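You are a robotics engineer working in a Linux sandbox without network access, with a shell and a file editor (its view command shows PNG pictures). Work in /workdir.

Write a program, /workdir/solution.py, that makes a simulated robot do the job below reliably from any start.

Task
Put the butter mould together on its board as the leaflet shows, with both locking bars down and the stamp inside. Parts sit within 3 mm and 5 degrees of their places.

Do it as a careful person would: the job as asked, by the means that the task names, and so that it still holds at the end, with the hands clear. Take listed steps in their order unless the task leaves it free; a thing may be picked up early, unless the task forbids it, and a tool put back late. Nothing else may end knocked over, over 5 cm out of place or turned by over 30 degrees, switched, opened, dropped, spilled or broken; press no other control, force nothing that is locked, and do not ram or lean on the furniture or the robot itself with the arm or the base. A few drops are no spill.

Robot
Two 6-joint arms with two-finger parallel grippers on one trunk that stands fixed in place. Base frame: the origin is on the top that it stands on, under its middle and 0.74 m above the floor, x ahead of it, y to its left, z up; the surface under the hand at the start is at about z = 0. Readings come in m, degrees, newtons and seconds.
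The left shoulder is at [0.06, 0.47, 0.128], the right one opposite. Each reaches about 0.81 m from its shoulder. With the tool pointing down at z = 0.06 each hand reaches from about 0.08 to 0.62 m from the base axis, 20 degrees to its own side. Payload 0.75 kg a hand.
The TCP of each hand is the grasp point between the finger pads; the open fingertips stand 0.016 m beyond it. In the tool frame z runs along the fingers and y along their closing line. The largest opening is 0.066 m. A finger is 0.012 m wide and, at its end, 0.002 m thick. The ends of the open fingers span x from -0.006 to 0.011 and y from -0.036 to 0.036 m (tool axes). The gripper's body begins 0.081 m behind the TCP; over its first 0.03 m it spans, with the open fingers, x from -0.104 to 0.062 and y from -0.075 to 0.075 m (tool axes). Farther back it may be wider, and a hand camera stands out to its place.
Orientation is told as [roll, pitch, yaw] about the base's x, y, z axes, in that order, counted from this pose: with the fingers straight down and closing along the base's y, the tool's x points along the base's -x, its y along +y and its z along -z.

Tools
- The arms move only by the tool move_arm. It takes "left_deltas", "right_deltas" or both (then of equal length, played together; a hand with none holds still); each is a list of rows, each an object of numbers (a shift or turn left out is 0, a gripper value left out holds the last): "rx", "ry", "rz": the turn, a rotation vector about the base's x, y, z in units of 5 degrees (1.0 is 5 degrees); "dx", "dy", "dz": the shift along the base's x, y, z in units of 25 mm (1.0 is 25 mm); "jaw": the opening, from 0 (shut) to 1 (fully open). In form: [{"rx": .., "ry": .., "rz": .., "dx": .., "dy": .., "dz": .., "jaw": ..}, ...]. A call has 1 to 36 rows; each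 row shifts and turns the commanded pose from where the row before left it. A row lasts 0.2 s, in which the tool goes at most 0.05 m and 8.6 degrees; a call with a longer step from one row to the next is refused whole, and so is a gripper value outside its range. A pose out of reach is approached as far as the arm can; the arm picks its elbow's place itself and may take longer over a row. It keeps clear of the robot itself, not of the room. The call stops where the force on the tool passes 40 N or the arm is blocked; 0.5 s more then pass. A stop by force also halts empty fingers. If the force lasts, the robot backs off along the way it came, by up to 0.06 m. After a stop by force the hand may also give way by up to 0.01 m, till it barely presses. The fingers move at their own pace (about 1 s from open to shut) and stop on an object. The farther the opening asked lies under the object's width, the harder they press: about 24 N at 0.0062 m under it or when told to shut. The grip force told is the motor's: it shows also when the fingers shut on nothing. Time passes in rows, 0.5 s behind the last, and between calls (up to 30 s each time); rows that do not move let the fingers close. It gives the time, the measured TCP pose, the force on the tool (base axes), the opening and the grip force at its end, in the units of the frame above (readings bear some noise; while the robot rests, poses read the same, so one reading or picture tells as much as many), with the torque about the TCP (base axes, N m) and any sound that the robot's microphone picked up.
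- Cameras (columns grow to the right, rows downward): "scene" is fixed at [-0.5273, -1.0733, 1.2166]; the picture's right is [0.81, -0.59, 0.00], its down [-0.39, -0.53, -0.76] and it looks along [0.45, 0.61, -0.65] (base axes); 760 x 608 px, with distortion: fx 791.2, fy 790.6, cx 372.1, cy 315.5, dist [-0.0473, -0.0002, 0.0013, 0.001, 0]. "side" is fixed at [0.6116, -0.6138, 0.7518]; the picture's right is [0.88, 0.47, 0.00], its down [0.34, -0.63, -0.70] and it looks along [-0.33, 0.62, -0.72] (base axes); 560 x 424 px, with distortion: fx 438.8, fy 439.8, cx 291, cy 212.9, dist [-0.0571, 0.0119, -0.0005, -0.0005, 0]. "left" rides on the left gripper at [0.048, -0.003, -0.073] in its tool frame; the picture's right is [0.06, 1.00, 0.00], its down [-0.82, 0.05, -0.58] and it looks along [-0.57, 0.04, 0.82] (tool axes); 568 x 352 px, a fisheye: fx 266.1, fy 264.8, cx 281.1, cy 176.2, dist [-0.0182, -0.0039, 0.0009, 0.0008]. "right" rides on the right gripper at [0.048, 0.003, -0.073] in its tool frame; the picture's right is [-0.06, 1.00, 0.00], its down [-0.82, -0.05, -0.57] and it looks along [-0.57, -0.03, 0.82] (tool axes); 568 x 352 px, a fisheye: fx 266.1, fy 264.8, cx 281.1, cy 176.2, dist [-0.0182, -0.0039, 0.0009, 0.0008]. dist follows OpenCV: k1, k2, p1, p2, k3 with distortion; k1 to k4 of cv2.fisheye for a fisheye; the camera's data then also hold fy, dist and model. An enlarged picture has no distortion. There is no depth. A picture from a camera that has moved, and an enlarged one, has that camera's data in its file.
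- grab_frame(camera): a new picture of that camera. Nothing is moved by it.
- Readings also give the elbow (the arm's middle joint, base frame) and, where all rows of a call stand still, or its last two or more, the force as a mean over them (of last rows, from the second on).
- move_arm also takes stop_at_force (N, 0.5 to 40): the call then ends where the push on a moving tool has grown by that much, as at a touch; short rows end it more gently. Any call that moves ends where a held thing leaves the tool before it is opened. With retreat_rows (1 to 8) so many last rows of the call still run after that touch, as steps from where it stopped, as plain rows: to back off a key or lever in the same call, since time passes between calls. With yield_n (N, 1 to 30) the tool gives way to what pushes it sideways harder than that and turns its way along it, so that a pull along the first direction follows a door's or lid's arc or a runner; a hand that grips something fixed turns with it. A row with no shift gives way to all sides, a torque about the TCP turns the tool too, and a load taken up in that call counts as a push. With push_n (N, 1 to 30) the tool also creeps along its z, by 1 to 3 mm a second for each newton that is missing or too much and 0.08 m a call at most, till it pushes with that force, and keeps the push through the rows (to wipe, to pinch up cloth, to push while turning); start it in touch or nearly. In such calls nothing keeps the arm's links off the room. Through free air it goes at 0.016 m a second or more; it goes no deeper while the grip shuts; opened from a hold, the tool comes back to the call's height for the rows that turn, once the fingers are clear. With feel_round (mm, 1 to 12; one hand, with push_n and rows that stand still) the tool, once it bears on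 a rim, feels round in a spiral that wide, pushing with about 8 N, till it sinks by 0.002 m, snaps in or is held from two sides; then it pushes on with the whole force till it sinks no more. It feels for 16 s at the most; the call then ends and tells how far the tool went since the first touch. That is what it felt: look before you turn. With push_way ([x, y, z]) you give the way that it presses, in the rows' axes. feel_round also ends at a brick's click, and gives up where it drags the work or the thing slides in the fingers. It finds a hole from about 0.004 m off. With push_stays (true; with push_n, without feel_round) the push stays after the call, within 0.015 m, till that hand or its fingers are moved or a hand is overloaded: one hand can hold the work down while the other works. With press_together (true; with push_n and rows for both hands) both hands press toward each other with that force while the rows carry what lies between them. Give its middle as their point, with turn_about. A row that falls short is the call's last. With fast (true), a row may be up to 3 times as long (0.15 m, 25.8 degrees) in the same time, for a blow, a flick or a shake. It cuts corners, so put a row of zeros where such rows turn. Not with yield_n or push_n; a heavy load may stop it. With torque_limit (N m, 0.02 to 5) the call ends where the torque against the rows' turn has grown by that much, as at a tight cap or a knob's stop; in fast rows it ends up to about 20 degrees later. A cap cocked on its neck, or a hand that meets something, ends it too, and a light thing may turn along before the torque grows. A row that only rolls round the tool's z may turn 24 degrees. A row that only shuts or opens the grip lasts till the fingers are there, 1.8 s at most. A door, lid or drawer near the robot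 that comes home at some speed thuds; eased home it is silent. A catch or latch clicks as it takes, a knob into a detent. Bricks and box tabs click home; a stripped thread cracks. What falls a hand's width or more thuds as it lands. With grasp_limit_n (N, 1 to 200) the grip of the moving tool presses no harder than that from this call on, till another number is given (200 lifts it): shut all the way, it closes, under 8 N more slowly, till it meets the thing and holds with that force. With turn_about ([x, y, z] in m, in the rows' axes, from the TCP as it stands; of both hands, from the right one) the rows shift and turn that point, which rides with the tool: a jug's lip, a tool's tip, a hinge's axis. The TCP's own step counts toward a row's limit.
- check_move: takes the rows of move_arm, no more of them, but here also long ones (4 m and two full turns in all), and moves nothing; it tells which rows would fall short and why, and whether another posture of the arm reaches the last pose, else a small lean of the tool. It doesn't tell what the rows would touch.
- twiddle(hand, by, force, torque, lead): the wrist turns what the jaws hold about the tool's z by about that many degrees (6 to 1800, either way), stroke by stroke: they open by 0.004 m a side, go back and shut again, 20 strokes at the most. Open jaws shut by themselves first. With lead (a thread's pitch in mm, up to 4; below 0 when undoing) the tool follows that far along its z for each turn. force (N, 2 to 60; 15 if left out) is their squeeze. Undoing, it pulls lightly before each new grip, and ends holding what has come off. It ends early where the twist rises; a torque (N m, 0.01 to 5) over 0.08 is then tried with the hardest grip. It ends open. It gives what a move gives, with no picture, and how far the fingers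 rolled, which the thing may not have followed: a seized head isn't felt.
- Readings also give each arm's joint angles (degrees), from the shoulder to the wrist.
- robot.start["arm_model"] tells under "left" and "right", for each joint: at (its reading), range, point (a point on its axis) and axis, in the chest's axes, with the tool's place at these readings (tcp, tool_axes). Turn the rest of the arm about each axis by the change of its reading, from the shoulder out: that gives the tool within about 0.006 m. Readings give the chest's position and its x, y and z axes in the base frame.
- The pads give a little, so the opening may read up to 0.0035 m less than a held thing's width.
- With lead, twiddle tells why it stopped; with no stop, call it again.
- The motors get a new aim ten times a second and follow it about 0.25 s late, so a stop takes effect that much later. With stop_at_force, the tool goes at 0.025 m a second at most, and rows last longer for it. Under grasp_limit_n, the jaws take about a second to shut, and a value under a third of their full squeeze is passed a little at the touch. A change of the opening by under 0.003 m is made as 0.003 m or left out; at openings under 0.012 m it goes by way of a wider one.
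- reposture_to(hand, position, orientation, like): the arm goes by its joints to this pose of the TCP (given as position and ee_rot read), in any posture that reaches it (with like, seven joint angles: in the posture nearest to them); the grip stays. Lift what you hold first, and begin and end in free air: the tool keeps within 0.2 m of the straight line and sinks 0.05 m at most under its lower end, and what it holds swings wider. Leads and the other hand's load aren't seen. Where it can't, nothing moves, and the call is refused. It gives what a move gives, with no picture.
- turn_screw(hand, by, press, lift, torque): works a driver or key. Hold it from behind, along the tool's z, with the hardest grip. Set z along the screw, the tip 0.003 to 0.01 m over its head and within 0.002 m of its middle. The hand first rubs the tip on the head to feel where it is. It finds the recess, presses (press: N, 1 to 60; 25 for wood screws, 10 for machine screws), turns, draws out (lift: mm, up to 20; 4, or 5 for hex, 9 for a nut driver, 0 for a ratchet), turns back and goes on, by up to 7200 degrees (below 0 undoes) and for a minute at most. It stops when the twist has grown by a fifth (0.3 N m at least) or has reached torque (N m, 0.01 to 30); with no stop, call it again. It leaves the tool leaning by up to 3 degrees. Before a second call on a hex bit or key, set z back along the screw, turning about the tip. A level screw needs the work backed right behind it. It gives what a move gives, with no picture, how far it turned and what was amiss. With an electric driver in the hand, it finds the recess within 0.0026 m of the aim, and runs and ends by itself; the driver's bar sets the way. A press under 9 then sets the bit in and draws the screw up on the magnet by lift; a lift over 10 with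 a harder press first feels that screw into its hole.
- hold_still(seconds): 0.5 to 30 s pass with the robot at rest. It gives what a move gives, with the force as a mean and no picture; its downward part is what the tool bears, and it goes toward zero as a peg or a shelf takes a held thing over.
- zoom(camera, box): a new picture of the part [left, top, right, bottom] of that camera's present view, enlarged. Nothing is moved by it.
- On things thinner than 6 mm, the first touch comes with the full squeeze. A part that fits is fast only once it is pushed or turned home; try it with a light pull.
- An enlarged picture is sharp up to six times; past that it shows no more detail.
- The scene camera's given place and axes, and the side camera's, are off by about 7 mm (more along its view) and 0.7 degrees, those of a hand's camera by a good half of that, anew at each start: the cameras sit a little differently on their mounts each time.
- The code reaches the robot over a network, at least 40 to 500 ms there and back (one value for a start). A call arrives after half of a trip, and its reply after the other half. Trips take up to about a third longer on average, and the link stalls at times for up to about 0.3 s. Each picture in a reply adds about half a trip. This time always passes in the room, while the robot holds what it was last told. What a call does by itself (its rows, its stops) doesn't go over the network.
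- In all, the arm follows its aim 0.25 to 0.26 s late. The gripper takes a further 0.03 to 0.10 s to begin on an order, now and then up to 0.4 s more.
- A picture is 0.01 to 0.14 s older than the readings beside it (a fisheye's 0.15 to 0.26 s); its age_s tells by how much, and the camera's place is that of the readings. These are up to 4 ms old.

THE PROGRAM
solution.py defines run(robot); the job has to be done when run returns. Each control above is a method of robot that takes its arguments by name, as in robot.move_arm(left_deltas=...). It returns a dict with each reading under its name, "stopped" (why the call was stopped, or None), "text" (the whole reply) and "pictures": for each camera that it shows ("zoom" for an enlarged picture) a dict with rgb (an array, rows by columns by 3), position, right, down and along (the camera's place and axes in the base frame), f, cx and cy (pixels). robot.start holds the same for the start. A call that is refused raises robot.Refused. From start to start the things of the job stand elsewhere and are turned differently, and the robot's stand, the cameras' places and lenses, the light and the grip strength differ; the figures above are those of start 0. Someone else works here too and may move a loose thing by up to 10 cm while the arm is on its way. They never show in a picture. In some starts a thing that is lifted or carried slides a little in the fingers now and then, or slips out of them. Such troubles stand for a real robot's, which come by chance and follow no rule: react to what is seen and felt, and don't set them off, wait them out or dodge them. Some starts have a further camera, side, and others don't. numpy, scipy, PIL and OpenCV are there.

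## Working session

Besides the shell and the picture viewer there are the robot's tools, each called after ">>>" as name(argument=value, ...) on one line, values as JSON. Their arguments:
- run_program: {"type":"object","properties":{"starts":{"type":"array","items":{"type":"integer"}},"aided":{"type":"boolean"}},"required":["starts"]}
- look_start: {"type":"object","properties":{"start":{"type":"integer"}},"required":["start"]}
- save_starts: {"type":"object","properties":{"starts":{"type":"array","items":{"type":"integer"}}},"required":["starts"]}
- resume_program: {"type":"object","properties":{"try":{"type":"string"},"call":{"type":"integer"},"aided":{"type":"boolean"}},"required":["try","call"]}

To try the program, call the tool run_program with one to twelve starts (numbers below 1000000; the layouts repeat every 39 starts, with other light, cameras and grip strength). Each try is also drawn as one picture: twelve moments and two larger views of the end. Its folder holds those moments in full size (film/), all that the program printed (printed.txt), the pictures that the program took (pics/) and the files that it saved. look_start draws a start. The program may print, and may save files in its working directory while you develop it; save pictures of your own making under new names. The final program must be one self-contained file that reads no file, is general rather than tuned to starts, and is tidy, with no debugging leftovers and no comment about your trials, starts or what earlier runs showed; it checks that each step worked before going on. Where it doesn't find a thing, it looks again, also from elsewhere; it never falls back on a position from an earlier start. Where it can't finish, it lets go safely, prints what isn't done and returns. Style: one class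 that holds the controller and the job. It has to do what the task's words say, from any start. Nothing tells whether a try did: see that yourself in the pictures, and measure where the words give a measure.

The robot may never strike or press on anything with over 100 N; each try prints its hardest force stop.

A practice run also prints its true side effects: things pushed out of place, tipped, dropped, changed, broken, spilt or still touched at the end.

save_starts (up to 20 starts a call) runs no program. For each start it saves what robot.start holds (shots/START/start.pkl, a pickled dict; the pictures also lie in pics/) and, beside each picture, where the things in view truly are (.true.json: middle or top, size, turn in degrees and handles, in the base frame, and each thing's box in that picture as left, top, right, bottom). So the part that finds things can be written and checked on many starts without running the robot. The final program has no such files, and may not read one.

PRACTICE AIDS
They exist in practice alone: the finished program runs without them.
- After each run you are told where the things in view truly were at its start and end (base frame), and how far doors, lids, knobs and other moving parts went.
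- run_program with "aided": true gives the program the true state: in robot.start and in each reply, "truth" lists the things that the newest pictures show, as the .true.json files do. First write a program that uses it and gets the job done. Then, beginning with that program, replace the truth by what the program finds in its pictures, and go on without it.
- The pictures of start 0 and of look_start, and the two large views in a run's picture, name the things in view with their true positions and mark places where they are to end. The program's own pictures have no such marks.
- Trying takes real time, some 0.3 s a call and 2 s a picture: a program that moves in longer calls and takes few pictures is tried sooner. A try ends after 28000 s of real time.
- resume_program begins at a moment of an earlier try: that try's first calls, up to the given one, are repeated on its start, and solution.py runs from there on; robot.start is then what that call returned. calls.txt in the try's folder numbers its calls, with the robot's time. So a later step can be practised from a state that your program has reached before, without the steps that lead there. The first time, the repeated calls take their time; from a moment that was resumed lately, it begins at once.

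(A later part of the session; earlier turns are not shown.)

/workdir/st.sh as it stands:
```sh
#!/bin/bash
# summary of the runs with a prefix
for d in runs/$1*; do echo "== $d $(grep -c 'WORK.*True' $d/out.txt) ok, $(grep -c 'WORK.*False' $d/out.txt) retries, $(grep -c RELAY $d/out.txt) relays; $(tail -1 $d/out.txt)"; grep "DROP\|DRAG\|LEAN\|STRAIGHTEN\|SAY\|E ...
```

>>> run_program(starts=[200,201,202,203,204,205,206,207,208,209,210,211])

```text
start 200: the program ran to its end; ended at 992 s after 771 calls; force stops 0; side effects: none; picture: runs/032_start200/film.png
truly, at the start (base frame, m): mould board middle [0.38, -0.011, 0.011], turned 58.0 degrees; grooved mould side middle [0.163, -0.029, 0.03], turned -67.0 degrees; mould end middle [0.134, -0.189, 0.026], turned -90.0 degrees; notched locking bar middle [0.469, -0.242, 0.014], turned -152.0 degrees; grooved mould side middle [0.383, 0.379, 0.03], turned 15.0 degrees; mould end middle [0.36, -0.257, 0.026], turned -96.0 degrees; notched locking bar middle [0.319, -0.366, 0.014], turned -88.0 degrees; butter stamp middle [0.346, 0.216, 0.042], turned 74.0 degrees; mould leaflet middle [0.619, 0.024, 0.133], turned -90.0 degrees
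truly, at the end (base frame, m): mould board middle [0.381, -0.011, 0.011], turned 58.0 degrees; grooved mould side middle [0.413, -0.032, 0.044], turned 58.0 degrees; mould end middle [0.351, -0.059, 0.048], turned -122.0 degrees; notched locking bar middle [0.425, 0.059, 0.07], turned -122.0 degrees; grooved mould side middle [0.348, 0.009, 0.044], turned -122.0 degrees; mould end middle [0.41, 0.037, 0.048], turned -122.0 degrees; notched locking bar middle [0.337, -0.082, 0.07], turned -122.0 degrees; butter stamp middle [0.381, -0.011, 0.064], turned 58.0 degrees
Looking again: the end slipped out of the fingers.
Looking again: the end slipped out of the fingers.
Looking again: the end slipped out of the fingers.
Looking again: the end slipped out of the fingers.
Looking again: the end slipped out of the fingers.
Looking again: the end slipped out of the fingers.
Looking again: the end slipped out of the fingers.
The mould is put together.

start 201: the program ran to its end; ended at 1320 s after 1081 calls; force stops 0; side effects: none; picture: runs/032_start201/film.png
truly, at the start (base frame, m): mould board middle [0.182, 0.068, 0.011], turned -70.0 degrees; grooved mould side middle [0.427, 0.003, 0.03], turned -60.0 degrees; mould end middle [0.165, -0.199, 0.026], turned -121.0 degrees; notched locking bar middle [0.251, -0.38, 0.014], turned 117.0 degrees; grooved mould side middle [0.131, 0.284, 0.03], turned 7.0 degrees; mould end middle [0.256, -0.218, 0.026], turned -63.0 degrees; notched locking bar middle [0.33, -0.232, 0.014], turned -169.0 degrees; butter stamp middle [0.388, 0.257, 0.042], turned -135.0 degrees; mould leaflet middle [0.613, 0.035, 0.133], turned -94.0 degrees
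truly, at the end (base frame, m): mould board middle [0.195, 0.068, 0.011], turned -66.0 degrees; grooved mould side middle [0.235, 0.085, 0.045], turned -66.0 degrees; mould end middle [0.343, -0.087, 0.018], turned 109.0 degrees; notched locking bar middle [0.251, -0.38, 0.014], turned 117.0 degrees; grooved mould side middle [0.155, 0.05, 0.045], turned -66.0 degrees; mould end middle [0.346, -0.099, 0.006], turned 109.0 degrees; notched locking bar middle [0.33, -0.232, 0.014], turned -169.0 degrees; butter stamp middle [0.388, 0.257, 0.042], turned -135.0 degrees
Looking again: the side slipped out of the fingers.
Looking again: the side is the other way round.
Looking again: the end slipped out of the fingers.
Looking again: the end did not go into its place.
Looking again: the end did not go into its place.
Looking again: the end slipped out of the fingers.
Looking again: the end slipped out of the fingers.
Giving up: cannot find the end. Not in place: end, end, bar, bar, stamp.

start 202: the program ran to its end; ended at 904 s after 537 calls; force stops 0; side effects: mould side1 was dropped, not set down; picture: runs/032_start202/film.png
truly, at the start (base frame, m): mould board middle [0.162, 0.08, 0.011], turned -89.0 degrees; grooved mould side middle [-0.127, 0.076, 0.03], turned 54.0 degrees; mould end middle [0.045, -0.119, 0.026], turned -65.0 degrees; notched locking bar middle [0.225, -0.379, 0.014], turned 25.0 degrees; grooved mould side middle [0.279, 0.2, 0.03], turned -83.0 degrees; mould end middle [-0.044, -0.269, 0.026], turned -77.0 degrees; notched locking bar middle [0.193, -0.148, 0.014], turned 16.0 degrees; butter stamp middle [0.009, 0.218, 0.042], turned -102.0 degrees; mould leaflet middle [0.439, -0.018, 0.133], turned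 -89.0 degrees
truly, at the end (base frame, m): mould board middle [0.162, 0.081, 0.011], turned -89.0 degrees; grooved mould side middle [0.206, 0.082, 0.045], turned 91.0 degrees; mould end middle [0.045, -0.119, 0.026], turned -65.0 degrees; notched locking bar middle [0.225, -0.379, 0.014], turned 25.0 degrees; grooved mould side middle [0.087, 0.151, 0.029], turned 160.0 degrees; mould end middle [-0.044, -0.269, 0.026], turned -77.0 degrees; notched locking bar middle [0.193, -0.148, 0.014], turned 16.0 degrees; butter stamp middle [-0.012, 0.223, 0.042], turned -104.0 degrees
Looking again: the side slipped out of the fingers.
Looking again: the side slipped out of the fingers.
Looking again: the side slipped out of the fingers.
Looking again: the side slipped out of the fingers.
Looking again: the side slipped out of the fingers.
Giving up: cannot find the side and the side. Not in place: side, side, end, end, bar, bar, stamp.

start 203: the program ran to its end; ended at 815 s after 687 calls; force stops 1, the hardest at 43 N; side effects: mould side0 was dropped, not set down; picture: runs/032_start203/film.png
truly, at the start (base frame, m): mould board middle [0.28, -0.034, 0.011], turned -83.0 degrees; grooved mould side middle [0.246, 0.2, 0.03], turned -156.0 degrees; mould end middle [0.337, -0.226, 0.026], turned -78.0 degrees; notched locking bar middle [0.485, -0.201, 0.014], turned 1.0 degrees; grooved mould side middle [0.424, 0.401, 0.03], turned 33.0 degrees; mould end middle [0.123, -0.248, 0.026], turned -81.0 degrees; notched locking bar middle [0.266, -0.369, 0.014], turned 43.0 degrees; butter stamp middle [0.448, -0.024, 0.042], turned -83.0 degrees; mould leaflet middle [0.636, -0.014, 0.133], turned -87.0 degrees
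truly, at the end (base frame, m): mould board middle [0.28, -0.036, 0.011], turned -83.0 degrees; grooved mould side middle [0.318, -0.031, 0.044], turned 97.0 degrees; mould end middle [0.273, 0.02, 0.048], turned -83.0 degrees; notched locking bar middle [0.29, -0.118, 0.07], turned -83.0 degrees; grooved mould side middle [0.242, -0.04, 0.044], turned -83.0 degrees; mould end middle [0.286, -0.092, 0.048], turned -83.0 degrees; notched locking bar middle [0.27, 0.047, 0.07], turned 97.0 degrees; butter stamp middle [0.279, -0.035, 0.064], turned -83.0 degrees
Looking again: the side slipped out of the fingers.
Looking again: the side slipped out of the fingers.
Looking again: the side is the other way round.
Looking again: the side slipped out of the fingers.
Looking again: the end slipped out of the fingers.
Looking again: stopped in row 3 (right hand): the force on the tool passed its limit at 43 N (the readings are from after the stop); the commanded pose is now the measured one.
Looking again: the fingers missed the end.
The mould is put together.

start 204: the program ran to its end; ended at 772 s after 606 calls; force stops 0; side effects: none; picture: runs/032_start204/film.png
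truly, at the start (base frame, m): mould board middle [0.197, -0.077, 0.011], turned -81.0 degrees; grooved mould side middle [0.202, 0.234, 0.03], turned 101.0 degrees; mould end middle [0.165, -0.268, 0.026], turned -73.0 degrees; notched locking bar middle [0.355, -0.345, 0.014], turned -114.0 degrees; grooved mould side middle [0.365, 0.337, 0.03], turned -167.0 degrees; mould end middle [0.072, -0.276, 0.026], turned -99.0 degrees; notched locking bar middle [0.386, -0.152, 0.014], turned -36.0 degrees; butter stamp middle [0.377, 0.182, 0.042], turned -159.0 degrees; mould leaflet middle [0.591, -0.024, 0.133], turned -90.0 degrees
truly, at the end (base frame, m): mould board middle [0.198, -0.08, 0.011], turned -81.0 degrees; grooved mould side middle [0.236, -0.073, 0.044], turned 99.0 degrees; mould end middle [0.207, -0.135, 0.048], turned -80.0 degrees; notched locking bar middle [0.185, 0.002, 0.07], turned -80.0 degrees; grooved mould side middle [0.161, -0.086, 0.044], turned -81.0 degrees; mould end middle [0.189, -0.025, 0.048], turned -80.0 degrees; notched locking bar middle [0.212, -0.162, 0.07], turned -81.0 degrees; butter stamp middle [0.199, -0.081, 0.064], turned 100.0 degrees
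Looking again: the end slipped out of the fingers.
Looking again: the end slipped out of the fingers.
Looking again: the end slipped out of the fingers.
Looking again: the end slipped out of the fingers.
Looking again: the end slipped out of the fingers.
The mould is put together.

start 205: the program ran to its end; ended at 478 s after 273 calls; force stops 0; side effects: none; picture: runs/032_start205/film.png
truly, at the start (base frame, m): mould board middle [0.361, -0.025, 0.011], turned 84.0 degrees; grooved mould side middle [0.117, 0.227, 0.03], turned -132.0 degrees; mould end middle [0.203, -0.143, 0.026], turned -98.0 degrees; notched locking bar middle [0.144, 0.017, 0.014], turned 162.0 degrees; grooved mould side middle [0.281, 0.26, 0.03], turned 71.0 degrees; mould end middle [0.268, -0.252, 0.026], turned -79.0 degrees; notched locking bar middle [0.442, -0.27, 0.014], turned -85.0 degrees; butter stamp middle [0.479, 0.33, 0.042], turned -66.0 degrees; mould leaflet middle [0.564, 0.0, 0.133], turned -87.0 degrees
truly, at the end (base frame, m): mould board middle [0.361, -0.024, 0.011], turned 84.0 degrees; grooved mould side middle [0.323, -0.02, 0.044], turned -96.0 degrees; mould end middle [0.203, -0.143, 0.026], turned -98.0 degrees; notched locking bar middle [0.144, 0.017, 0.014], turned 162.0 degrees; grooved mould side middle [0.429, 0.062, 0.03], turned 85.0 degrees; mould end middle [0.268, -0.252, 0.026], turned -79.0 degrees; notched locking bar middle [0.442, -0.27, 0.014], turned -85.0 degrees; butter stamp middle [0.479, 0.33, 0.042], turned -66.0 degrees
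Looking again: the side slipped out of the fingers.
Giving up: cannot find the side. Not in place: side, end, end, bar, bar, stamp.

start 206: the program ran to its end; ended at 1693 s after 731 calls; force stops 0; side effects: none; picture: runs/032_start206/film.png
truly, at the start (base frame, m): mould board middle [0.293, 0.048, 0.011], turned -86.0 degrees; grooved mould side middle [0.37, 0.433, 0.03], turned 13.0 degrees; mould end middle [0.163, -0.197, 0.026], turned -84.0 degrees; notched locking bar middle [0.411, -0.082, 0.014], turned 14.0 degrees; grooved mould side middle [0.442, 0.164, 0.03], turned 67.0 degrees; mould end middle [0.286, -0.169, 0.026], turned -89.0 degrees; notched locking bar middle [0.337, -0.256, 0.014], turned 7.0 degrees; butter stamp middle [0.088, 0.285, 0.042], turned 102.0 degrees; mould leaflet middle [0.622, -0.013, 0.133], turned -89.0 degrees
truly, at the end (base frame, m): mould board middle [0.293, 0.049, 0.011], turned -86.0 degrees; grooved mould side middle [0.256, 0.046, 0.044], turned -86.0 degrees; mould end middle [0.163, -0.197, 0.026], turned -84.0 degrees; notched locking bar middle [0.411, -0.082, 0.014], turned 14.0 degrees; grooved mould side middle [0.354, 0.07, 0.052], turned 90.0 degrees; mould end middle [0.286, -0.169, 0.026], turned -89.0 degrees; notched locking bar middle [0.337, -0.256, 0.014], turned 7.0 degrees; butter stamp middle [0.088, 0.285, 0.042], turned 102.0 degrees
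Looking again: the side slipped out of the fingers.
Looking again: the side is not where it was.
Looking again: the side is not where it was.
Looking again: the side is not where it was.
Looking again: the side is not where it was.
Looking again: the side is not where it was.
Giving up: cannot find the side. Not in place: side, end, end, bar, bar, stamp.

start 207: the program ran to its end; ended at 865 s after 630 calls; force stops 5, the hardest at 54 N; side effects: none; picture: runs/032_start207/film.png
truly, at the start (base frame, m): mould board middle [0.253, 0.022, 0.011], turned 152.0 degrees; grooved mould side middle [0.185, 0.225, 0.03], turned -168.0 degrees; mould end middle [0.128, -0.18, 0.026], turned -54.0 degrees; notched locking bar middle [0.426, 0.033, 0.014], turned 2.0 degrees; grooved mould side middle [0.332, 0.36, 0.03], turned 99.0 degrees; mould end middle [0.225, -0.299, 0.026], turned -110.0 degrees; notched locking bar middle [0.325, -0.185, 0.014], turned -13.0 degrees; butter stamp middle [0.436, 0.206, 0.042], turned 146.0 degrees; mould leaflet middle [0.622, 0.003, 0.133], turned -88.0 degrees
truly, at the end (base frame, m): mould board middle [0.252, 0.024, 0.011], turned 152.0 degrees; grooved mould side middle [0.27, 0.057, 0.044], turned 152.0 degrees; mould end middle [0.302, -0.002, 0.048], turned -28.0 degrees; notched locking bar middle [0.426, 0.033, 0.014], turned 2.0 degrees; grooved mould side middle [0.235, -0.01, 0.044], turned -28.0 degrees; mould end middle [0.202, 0.049, 0.048], turned 152.0 degrees; notched locking bar middle [0.37, -0.231, 0.014], turned -39.0 degrees; butter stamp middle [0.436, 0.206, 0.042], turned 146.0 degrees
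Looking again: the side slipped out of the fingers.
Looking again: the end slipped out of the fingers.
Looking again: the end is not where it was.
Looking again: the end is not where it was.
Looking again: the fingers missed the end.
Looking again: stopped in row 5 (right hand): the force on the tool passed its limit at 44 N (the readings are from after the stop); the commanded pose is now the measured one.
Looking again: stopped in row 4 (right hand): the force on the tool passed its limit at 54 N (the readings are from after the stop); the commanded pose is now the measured one.
Looking again: the fingers missed the end.
Looking again: stopped in row 4 (right hand): the force on the tool passed its limit at 51 N (the readings are from after the stop); the commanded pose is now the measured one.
Looking again: stopped in row 4 (right hand): the force on the tool passed its limit at 50 N (the readings are from after the stop); the commanded pose is now the measured one.
Looking again: stopped in row 4 (right hand): the force on the tool passed its limit at 49 N (the readings are from after the stop); the commanded pose is now the measured one.
Looking again: the fingers missed the end.
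Looking again: the end slipped out of the fingers.
Looking again: the end slipped out of the fingers.
Looking again: the fingers missed the bar.
Looking again: the bar is not where it was.
Giving up: too many setbacks. Not in place: bar, bar, stamp.

start 208: the program ran to its end; ended at 843 s after 593 calls; force stops 0; side effects: none; picture: runs/032_start208/film.png
truly, at the start (base frame, m): mould board middle [0.277, 0.032, 0.011], turned 172.0 degrees; grooved mould side middle [0.256, 0.458, 0.03], turned -64.0 degrees; mould end middle [0.256, -0.112, 0.026], turned -111.0 degrees; notched locking bar middle [0.38, -0.141, 0.014], turned 109.0 degrees; grooved mould side middle [0.243, 0.217, 0.03], turned 16.0 degrees; mould end middle [0.151, -0.098, 0.026], turned -97.0 degrees; notched locking bar middle [0.117, -0.321, 0.014], turned 108.0 degrees; butter stamp middle [0.501, 0.283, 0.042], turned 135.0 degrees; mould leaflet middle [0.578, -0.048, 0.133], turned -84.0 degrees
truly, at the end (base frame, m): mould board middle [0.276, 0.033, 0.011], turned 171.0 degrees; grooved mould side middle [0.271, -0.004, 0.044], turned -9.0 degrees; mould end middle [0.331, 0.025, 0.048], turned 172.0 degrees; notched locking bar middle [0.193, 0.046, 0.073], turned 171.0 degrees; grooved mould side middle [0.282, 0.071, 0.044], turned 171.0 degrees; mould end middle [0.221, 0.042, 0.048], turned -9.0 degrees; notched locking bar middle [0.117, -0.321, 0.014], turned 108.0 degrees; butter stamp middle [0.501, 0.283, 0.042], turned 135.0 degrees
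Looking again: the end slipped out of the fingers.
Looking again: the bar slipped out of the fingers.
Looking again: the bar slipped out of the fingers.
Looking again: the bar slipped out of the fingers.
Giving up: cannot find the bar. Not in place: bar, bar, stamp.

start 209: the program ran to its end; ended at 703 s after 502 calls; force stops 0; side effects: none; picture: runs/032_start209/film.png
truly, at the start (base frame, m): mould board middle [0.195, 0.005, 0.011], turned 1.0 degrees; grooved mould side middle [0.279, 0.355, 0.03], turned -59.0 degrees; mould end middle [0.134, -0.159, 0.026], turned -91.0 degrees; notched locking bar middle [0.414, -0.219, 0.014], turned 87.0 degrees; grooved mould side middle [0.305, 0.172, 0.03], turned 171.0 degrees; mould end middle [0.128, -0.206, 0.026], turned -107.0 degrees; notched locking bar middle [0.393, -0.036, 0.014], turned -30.0 degrees; butter stamp middle [0.423, 0.341, 0.042], turned 11.0 degrees; mould leaflet middle [0.622, -0.02, 0.133], turned -88.0 degrees
truly, at the end (base frame, m): mould board middle [0.193, 0.005, 0.011], turned 1.0 degrees; grooved mould side middle [0.193, -0.033, 0.044], turned 2.0 degrees; mould end middle [0.248, 0.007, 0.048], turned 1.0 degrees; notched locking bar middle [0.109, 0.003, 0.07], turned -179.0 degrees; grooved mould side middle [0.191, 0.044, 0.044], turned -179.0 degrees; mould end middle [0.136, 0.004, 0.048], turned -179.0 degrees; notched locking bar middle [0.275, 0.008, 0.07], turned 1.0 degrees; butter stamp middle [0.192, 0.006, 0.064], turned 2.0 degrees
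Looking again: the side slipped out of the fingers.
Looking again: the side slipped out of the fingers.
Looking again: the bar slipped out of the fingers.
Looking again: the bar slipped out of the fingers.
The mould is put together.

start 210: the program ran to its end; ended at 1118 s after 750 calls; force stops 0; side effects: none; picture: runs/032_start210/film.png
truly, at the start (base frame, m): mould board middle [0.213, 0.04, 0.011], turned -175.0 degrees; grooved mould side middle [0.124, 0.236, 0.03], turned -72.0 degrees; mould end middle [0.119, -0.192, 0.026], turned -101.0 degrees; notched locking bar middle [0.209, -0.151, 0.014], turned 9.0 degrees; grooved mould side middle [0.275, 0.254, 0.03], turned 81.0 degrees; mould end middle [0.313, -0.231, 0.026], turned -75.0 degrees; notched locking bar middle [0.301, -0.317, 0.014], turned 38.0 degrees; butter stamp middle [0.385, 0.181, 0.042], turned -90.0 degrees; mould leaflet middle [0.584, -0.022, 0.133], turned -92.0 degrees
truly, at the end (base frame, m): mould board middle [0.215, 0.045, 0.011], turned -176.0 degrees; grooved mould side middle [0.217, 0.008, 0.044], turned 4.0 degrees; mould end middle [0.27, 0.05, 0.048], turned -176.0 degrees; notched locking bar middle [0.131, 0.04, 0.07], turned 4.0 degrees; grooved mould side middle [0.212, 0.084, 0.044], turned -176.0 degrees; mould end middle [0.158, 0.042, 0.048], turned -176.0 degrees; notched locking bar middle [0.297, 0.051, 0.07], turned -176.0 degrees; butter stamp middle [0.213, 0.047, 0.064], turned -176.0 degrees
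Looking again: the end slipped out of the fingers.
Looking again: the end slipped out of the fingers.
Looking again: the end slipped out of the fingers.
Looking again: the end slipped out of the fingers.
The mould is put together.

start 211: the program ran to its end; ended at 659 s after 275 calls; force stops 0; side effects: none; picture: runs/032_start211/film.png
truly, at the start (base frame, m): mould board middle [0.435, 0.142, 0.011], turned -91.0 degrees; grooved mould side middle [0.222, 0.39, 0.03], turned 88.0 degrees; mould end middle [0.223, -0.157, 0.026], turned -112.0 degrees; notched locking bar middle [0.27, -0.012, 0.014], turned 127.0 degrees; grooved mould side middle [0.148, 0.071, 0.03], turned -77.0 degrees; mould end middle [0.358, -0.208, 0.026], turned -78.0 degrees; notched locking bar middle [0.38, -0.332, 0.014], turned -78.0 degrees; butter stamp middle [0.333, 0.377, 0.042], turned 78.0 degrees; mould leaflet middle [0.63, -0.009, 0.133], turned -91.0 degrees
truly, at the end (base frame, m): mould board middle [0.435, 0.142, 0.011], turned -91.0 degrees; grooved mould side middle [0.442, 0.181, 0.052], turned 89.0 degrees; mould end middle [0.223, -0.157, 0.026], turned -112.0 degrees; notched locking bar middle [0.281, -0.037, 0.008], turned -63.0 degrees; grooved mould side middle [0.247, 0.099, 0.008], turned -99.0 degrees; mould end middle [0.358, -0.208, 0.026], turned -78.0 degrees; notched locking bar middle [0.38, -0.332, 0.014], turned -78.0 degrees; butter stamp middle [0.333, 0.377, 0.042], turned 78.0 degrees
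Looking again: the side slipped out of the fingers.
Looking again: the side slipped out of the fingers.
Looking again: the side slipped out of the fingers.
Giving up: cannot find the side. Not in place: side, side, end, end, bar, bar, stamp.
```

```bash
cd /workdir && ./st.sh 032 30 | grep -v "slipped out" | cut -c1-150 | head -120; ls runs/032_start201 runs/032_start201/film
```

```text
== runs/032_start200 7 ok, 0 retries, 10 relays;  771 1622 END sim 991.500 robot wall 1163.434
 127  296 DROP end 6 22 board frame [-191. -107.  126.]
 339  751 DROP end 3 13 board frame [-44. 172. 120.]
 367  832 DROP end 12 29 board frame [ 44. 315. 173.]
 403  916 DROP end 8 35 board frame [-55. 292. 183.]
== runs/032_start201 2 ok, 10 retries, 1 relays; 1081 2043 END sim 1320.000 robot wall 1574.928
 115  272 DROP side 12 21 board frame [ 42. 103. 130.]
 133  340 SAY Looking again: the side is the other way round.
 252  566 LEAN 11.500 [ -0.46   1.75   1.34 | 11.33   0.07  -0.01]
 268  597 WORK end False calls 55
 278  617 DROP end 9 18 board frame [ 261. -105.  132.]
 290  658 STRAIGHTEN
 296  672 LEAN 11.500 [  0.72   0.17   1.38 | 13.71  -0.03   0.15]
 306  685 LEAN 0.000 [  0.77   0.57   0.07 | -0.35  -0.04   0.06]
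 306  685 STRAIGHTEN
 320  706 LEAN 0.000 [  0.37  -0.01  -0.01 | -0.09  -0.01   0.01]
 364  780 WORK end False calls 22
 433  887 WORK end False calls 62
 490  977 WORK end False calls 50
 497 1009 LEAN 11.500 [  0.65   0.69   1.31 | 11.47   0.08   0.03]
 497 1009 LEAN 11.500 [ -0.13   0.51   1.29 | 13.90  -0.07  -0.03]
 517 1043 SAY Looking again: the end did not go into its place.
 529 1071 STRAIGHTEN
 547 1102 LEAN 0.000 [  0.65   0.58   0.01 | -0.28  -0.04   0.07]
 547 1102 STRAIGHTEN
 564 1124 LEAN 0.000 [  0.20   0.03   0.13 | -0.04   0.03   0.20]
 623 1216 WORK end False calls 35
 665 1271 WORK end False calls 34
 697 1307 WORK end False calls 25
 728 1347 WORK end False calls 24
 767 1408 WORK end False calls 32
 789 1440 SAY Looking again: the end did not go into its place.
 813 1477 DROP end 4 22 board frame [ 231. -124.  121.]
== runs/032_start202 1 ok, 0 retries, 4 relays;  537 1710 END sim 903.900 robot wall 927.082
  27  125 DROP side 7 15 board frame [ 55. -65. 128.]
 131  326 DROP side 17 37 board frame [134.  79. 229.]
 143  367 PLAN side left lean 0>0 up [ 0.   -0.92  0.39] [-84. -23.  40.] from [0.123 0.286] to [0.207 0.356 0.007] DRAG
 261  655 DROP side 25 32 board frame [117.  58. 133.]
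 273  699 PLAN side left lean 0>0 up [-0.03  0.98  0.21] [-1. 24. 35.] from [0.067 0.194] to [0.097 0.246 0.011] DRAG
 324  899 DROP side 19 27 board frame [ 54. 265. 213.]
 535 1698 SAY Giving up: cannot find the side and the side. Not in place: side, side, end, end, bar, bar, stamp.
== runs/032_start203 7 ok, 0 retries, 8 relays;  687 1351 END sim 815.300 robot wall 978.885
  67  193 DROP side 5 21 board frame [-203.    7.  126.]
  96  262 DROP side 15 38 board frame [-254.  -46.  222.]
 113  333 SAY Looking again: the side is the other way round.
 213  541 DROP side 11 18 board frame [ 17. -97. 118.]
 286  667 DROP end 3 10 board frame [193.  34. 118.]
 368  826 SAY Looking again: stopped in row 3 (right hand): the force on the tool passed its limit at 43 N (the readings are from after the stop); the
 394  880 SAY Looking again: the fingers missed the end.
== runs/032_start204 7 ok, 0 retries, 5 relays;  606 1209 END sim 771.700 robot wall 929.128
 187  388 DROP end 5 25 board frame [ 151. -145.  119.]
 212  439 DROP end 5 25 board frame [ 140. -149.  121.]
 241  525 DROP end 31 38 board frame [ 126. -216.  147.]
 295  660 DROP end 10 44 board frame [  51. -159.  167.]
== runs/032_start205 1 ok, 0 retries, 0 relays;  273 1126 END sim 477.500 robot wall 484.354
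  77  204 DROP side 11 15 board frame [ 35. -31. 119.]
 271 1114 SAY Giving up: cannot find the side. Not in place: side, end, end, bar, bar, stamp.
== runs/032_start206 1 ok, 0 retries, 0 relays;  731 3047 END sim 1692.400 robot wall 1545.532
  68  217 DROP side 10 12 board frame [  2.  45. 107.]
 175  974 PLAN side left lean 0>0 up [0. 0. 1.] [84.  0. 68.] from [0.371 0.106] to [ 0.431  0.106 -0.   ] DRAG
 181  990 SAY Looking again: the side is not where it was.
 281 1473 PLAN side left lean 0>0 up [0. 0. 1.] [84.  0. 68.] from [0.371 0.105] to [ 0.431  0.105 -0.   ] DRAG
 287 1488 SAY Looking again: the side is not where it was.
 387 1868 PLAN side left lean 0>0 up [0. 0. 1.] [ 0.  0. 76.] from [0.372 0.111] to [ 0.432  0.111 -0.   ] DRAG
 393 1882 SAY Looking again: the side is not where it was.
 477 2216 PLAN side left lean 0>0 up [-0. -0.  1.] [84. -0. 68.] from [0.371 0.058] to [0.401 0.11  0.   ] DRAG
 481 2228 SAY Looking again: the side is not where it was.
 529 2380 SAY Looking again: the side is not where it was.
 729 3036 SAY Giving up: cannot find the side. Not in place: side, end, end, bar, bar, stamp.
== runs/032_start207 4 ok, 0 retries, 13 relays;  630 1539 END sim 864.800 robot wall 983.495
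  27  122 DROP side 9 18 board frame [-10. 212. 122.]
 199  418 DROP end 9 13 board frame [ 40. -87. 118.]
 216  501 SAY Looking again: the end is not where it was.
 235  580 SAY Looking again: the end is not where it was.
 262  676 SAY Looking again: the fingers missed the end.
 286  739 SAY Looking again: stopped in row 5 (right hand): the force on the tool passed its limit at 44 N (the readings are from after the stop); the
 310  800 SAY Looking again: stopped in row 4 (right hand): the force on the tool passed its limit at 54 N (the readings are from after the stop); the
 332  862 SAY Looking again: the fingers missed the end.
 356  932 SAY Looking again: stopped in row 4 (right hand): the force on the tool passed its limit at 51 N (the readings are from after the stop); the
 380  991 SAY Looking again: stopped in row 4 (right hand): the force on the tool passed its limit at 50 N (the readings are from after the stop); the
 404 1068 SAY Looking again: stopped in row 4 (right hand): the force on the tool passed its limit at 49 N (the readings are from after the stop); the
 426 1137 SAY Looking again: the fingers missed the end.
 437 1177 PLAN end right lean 0>0 up [ 0.33 -0.93 -0.17] [  7. -21.  22.] from [ 0.295 -0.144] to [ 0.35  -0.239  0.026] DRAG
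 472 1256 DROP end 17 27 board frame [ 104. -141.  159.]
 538 1384 DROP end 17 30 board frame [ 112. -260.  122.]
 612 1505 SAY Looking again: the fingers missed the bar.
 627 1533 SAY Looking again: the bar is not where it was.
 627 1533 SAY Giving up: too many setbacks. Not in place: bar, bar, stamp.
== runs/032_start208 4 ok, 0 retries, 2 relays;  593 1485 END sim 842.900 robot wall 946.483
 117  287 DROP end 8 16 board frame [-13. -83. 125.]
 343  713 DROP bar 3 13 board frame [ 128. -156.  122.]
 591 1475 SAY Giving up: cannot find the bar. Not in place: bar, bar, stamp.
== runs/032_start209 7 ok, 0 retries, 2 relays;  502 1115 END sim 702.500 robot wall 853.141
  27  118 DROP side 6 12 board frame [ 68.  96. 126.]
  96  245 DROP side 6 21 board frame [118. 283. 121.]
 277  593 DROP bar 5 13 board frame [ 202. -177.  132.]
 391  874 DROP bar 10 26 board frame [  52. -100.  169.]
== runs/032_start210 8 ok, 0 retries, 7 relays;  750 1664 END sim 1118.300 robot wall 1326.547
  62  218 LEAN 11.500 [ -0.02  -1.29   1.34 |-11.23   0.01  -0.10]
  74  242 LEAN 0.000 [  0.43  -0.67   0.12 | -0.42   0.07  -0.17]
 119  328 DROP end 7 13 board frame [  59. -153.  123.]
 146  393 DROP end 9 16 board frame [ -85. -108.  120.]
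 179  485 DROP end 19 39 board frame [-256. -327.  187.]
 281  700 DROP end 10 13 board frame [ 13. -29. 133.]
== runs/032_start211 0 ok, 0 retries, 0 relays;  275 1395 END sim 658.700 robot wall 586.241
  27  136 DROP side 6 15 board frame [-74. 205. 128.]
  55  192 DROP side 9 15 board frame [-44. 119. 128.]
  79  253 DROP side 15 18 board frame [ -1. -44. 114.]
 273 1384 SAY Giving up: cannot find the side. Not in place: side, side, end, end, bar, bar, stamp.
runs/032_start201:
calls.txt
film
film.png
o
out.txt
pics
printed.txt
sends.txt
solution.py

runs/032_start201/film:
00_0s.png
01_45s.png
02_92s.png
03_131s.png
04_219s.png
05_305s.png
06_467s.png
07_644s.png
08_793s.png
09_926s.png
10_1145s.png
11_1320s.png
```

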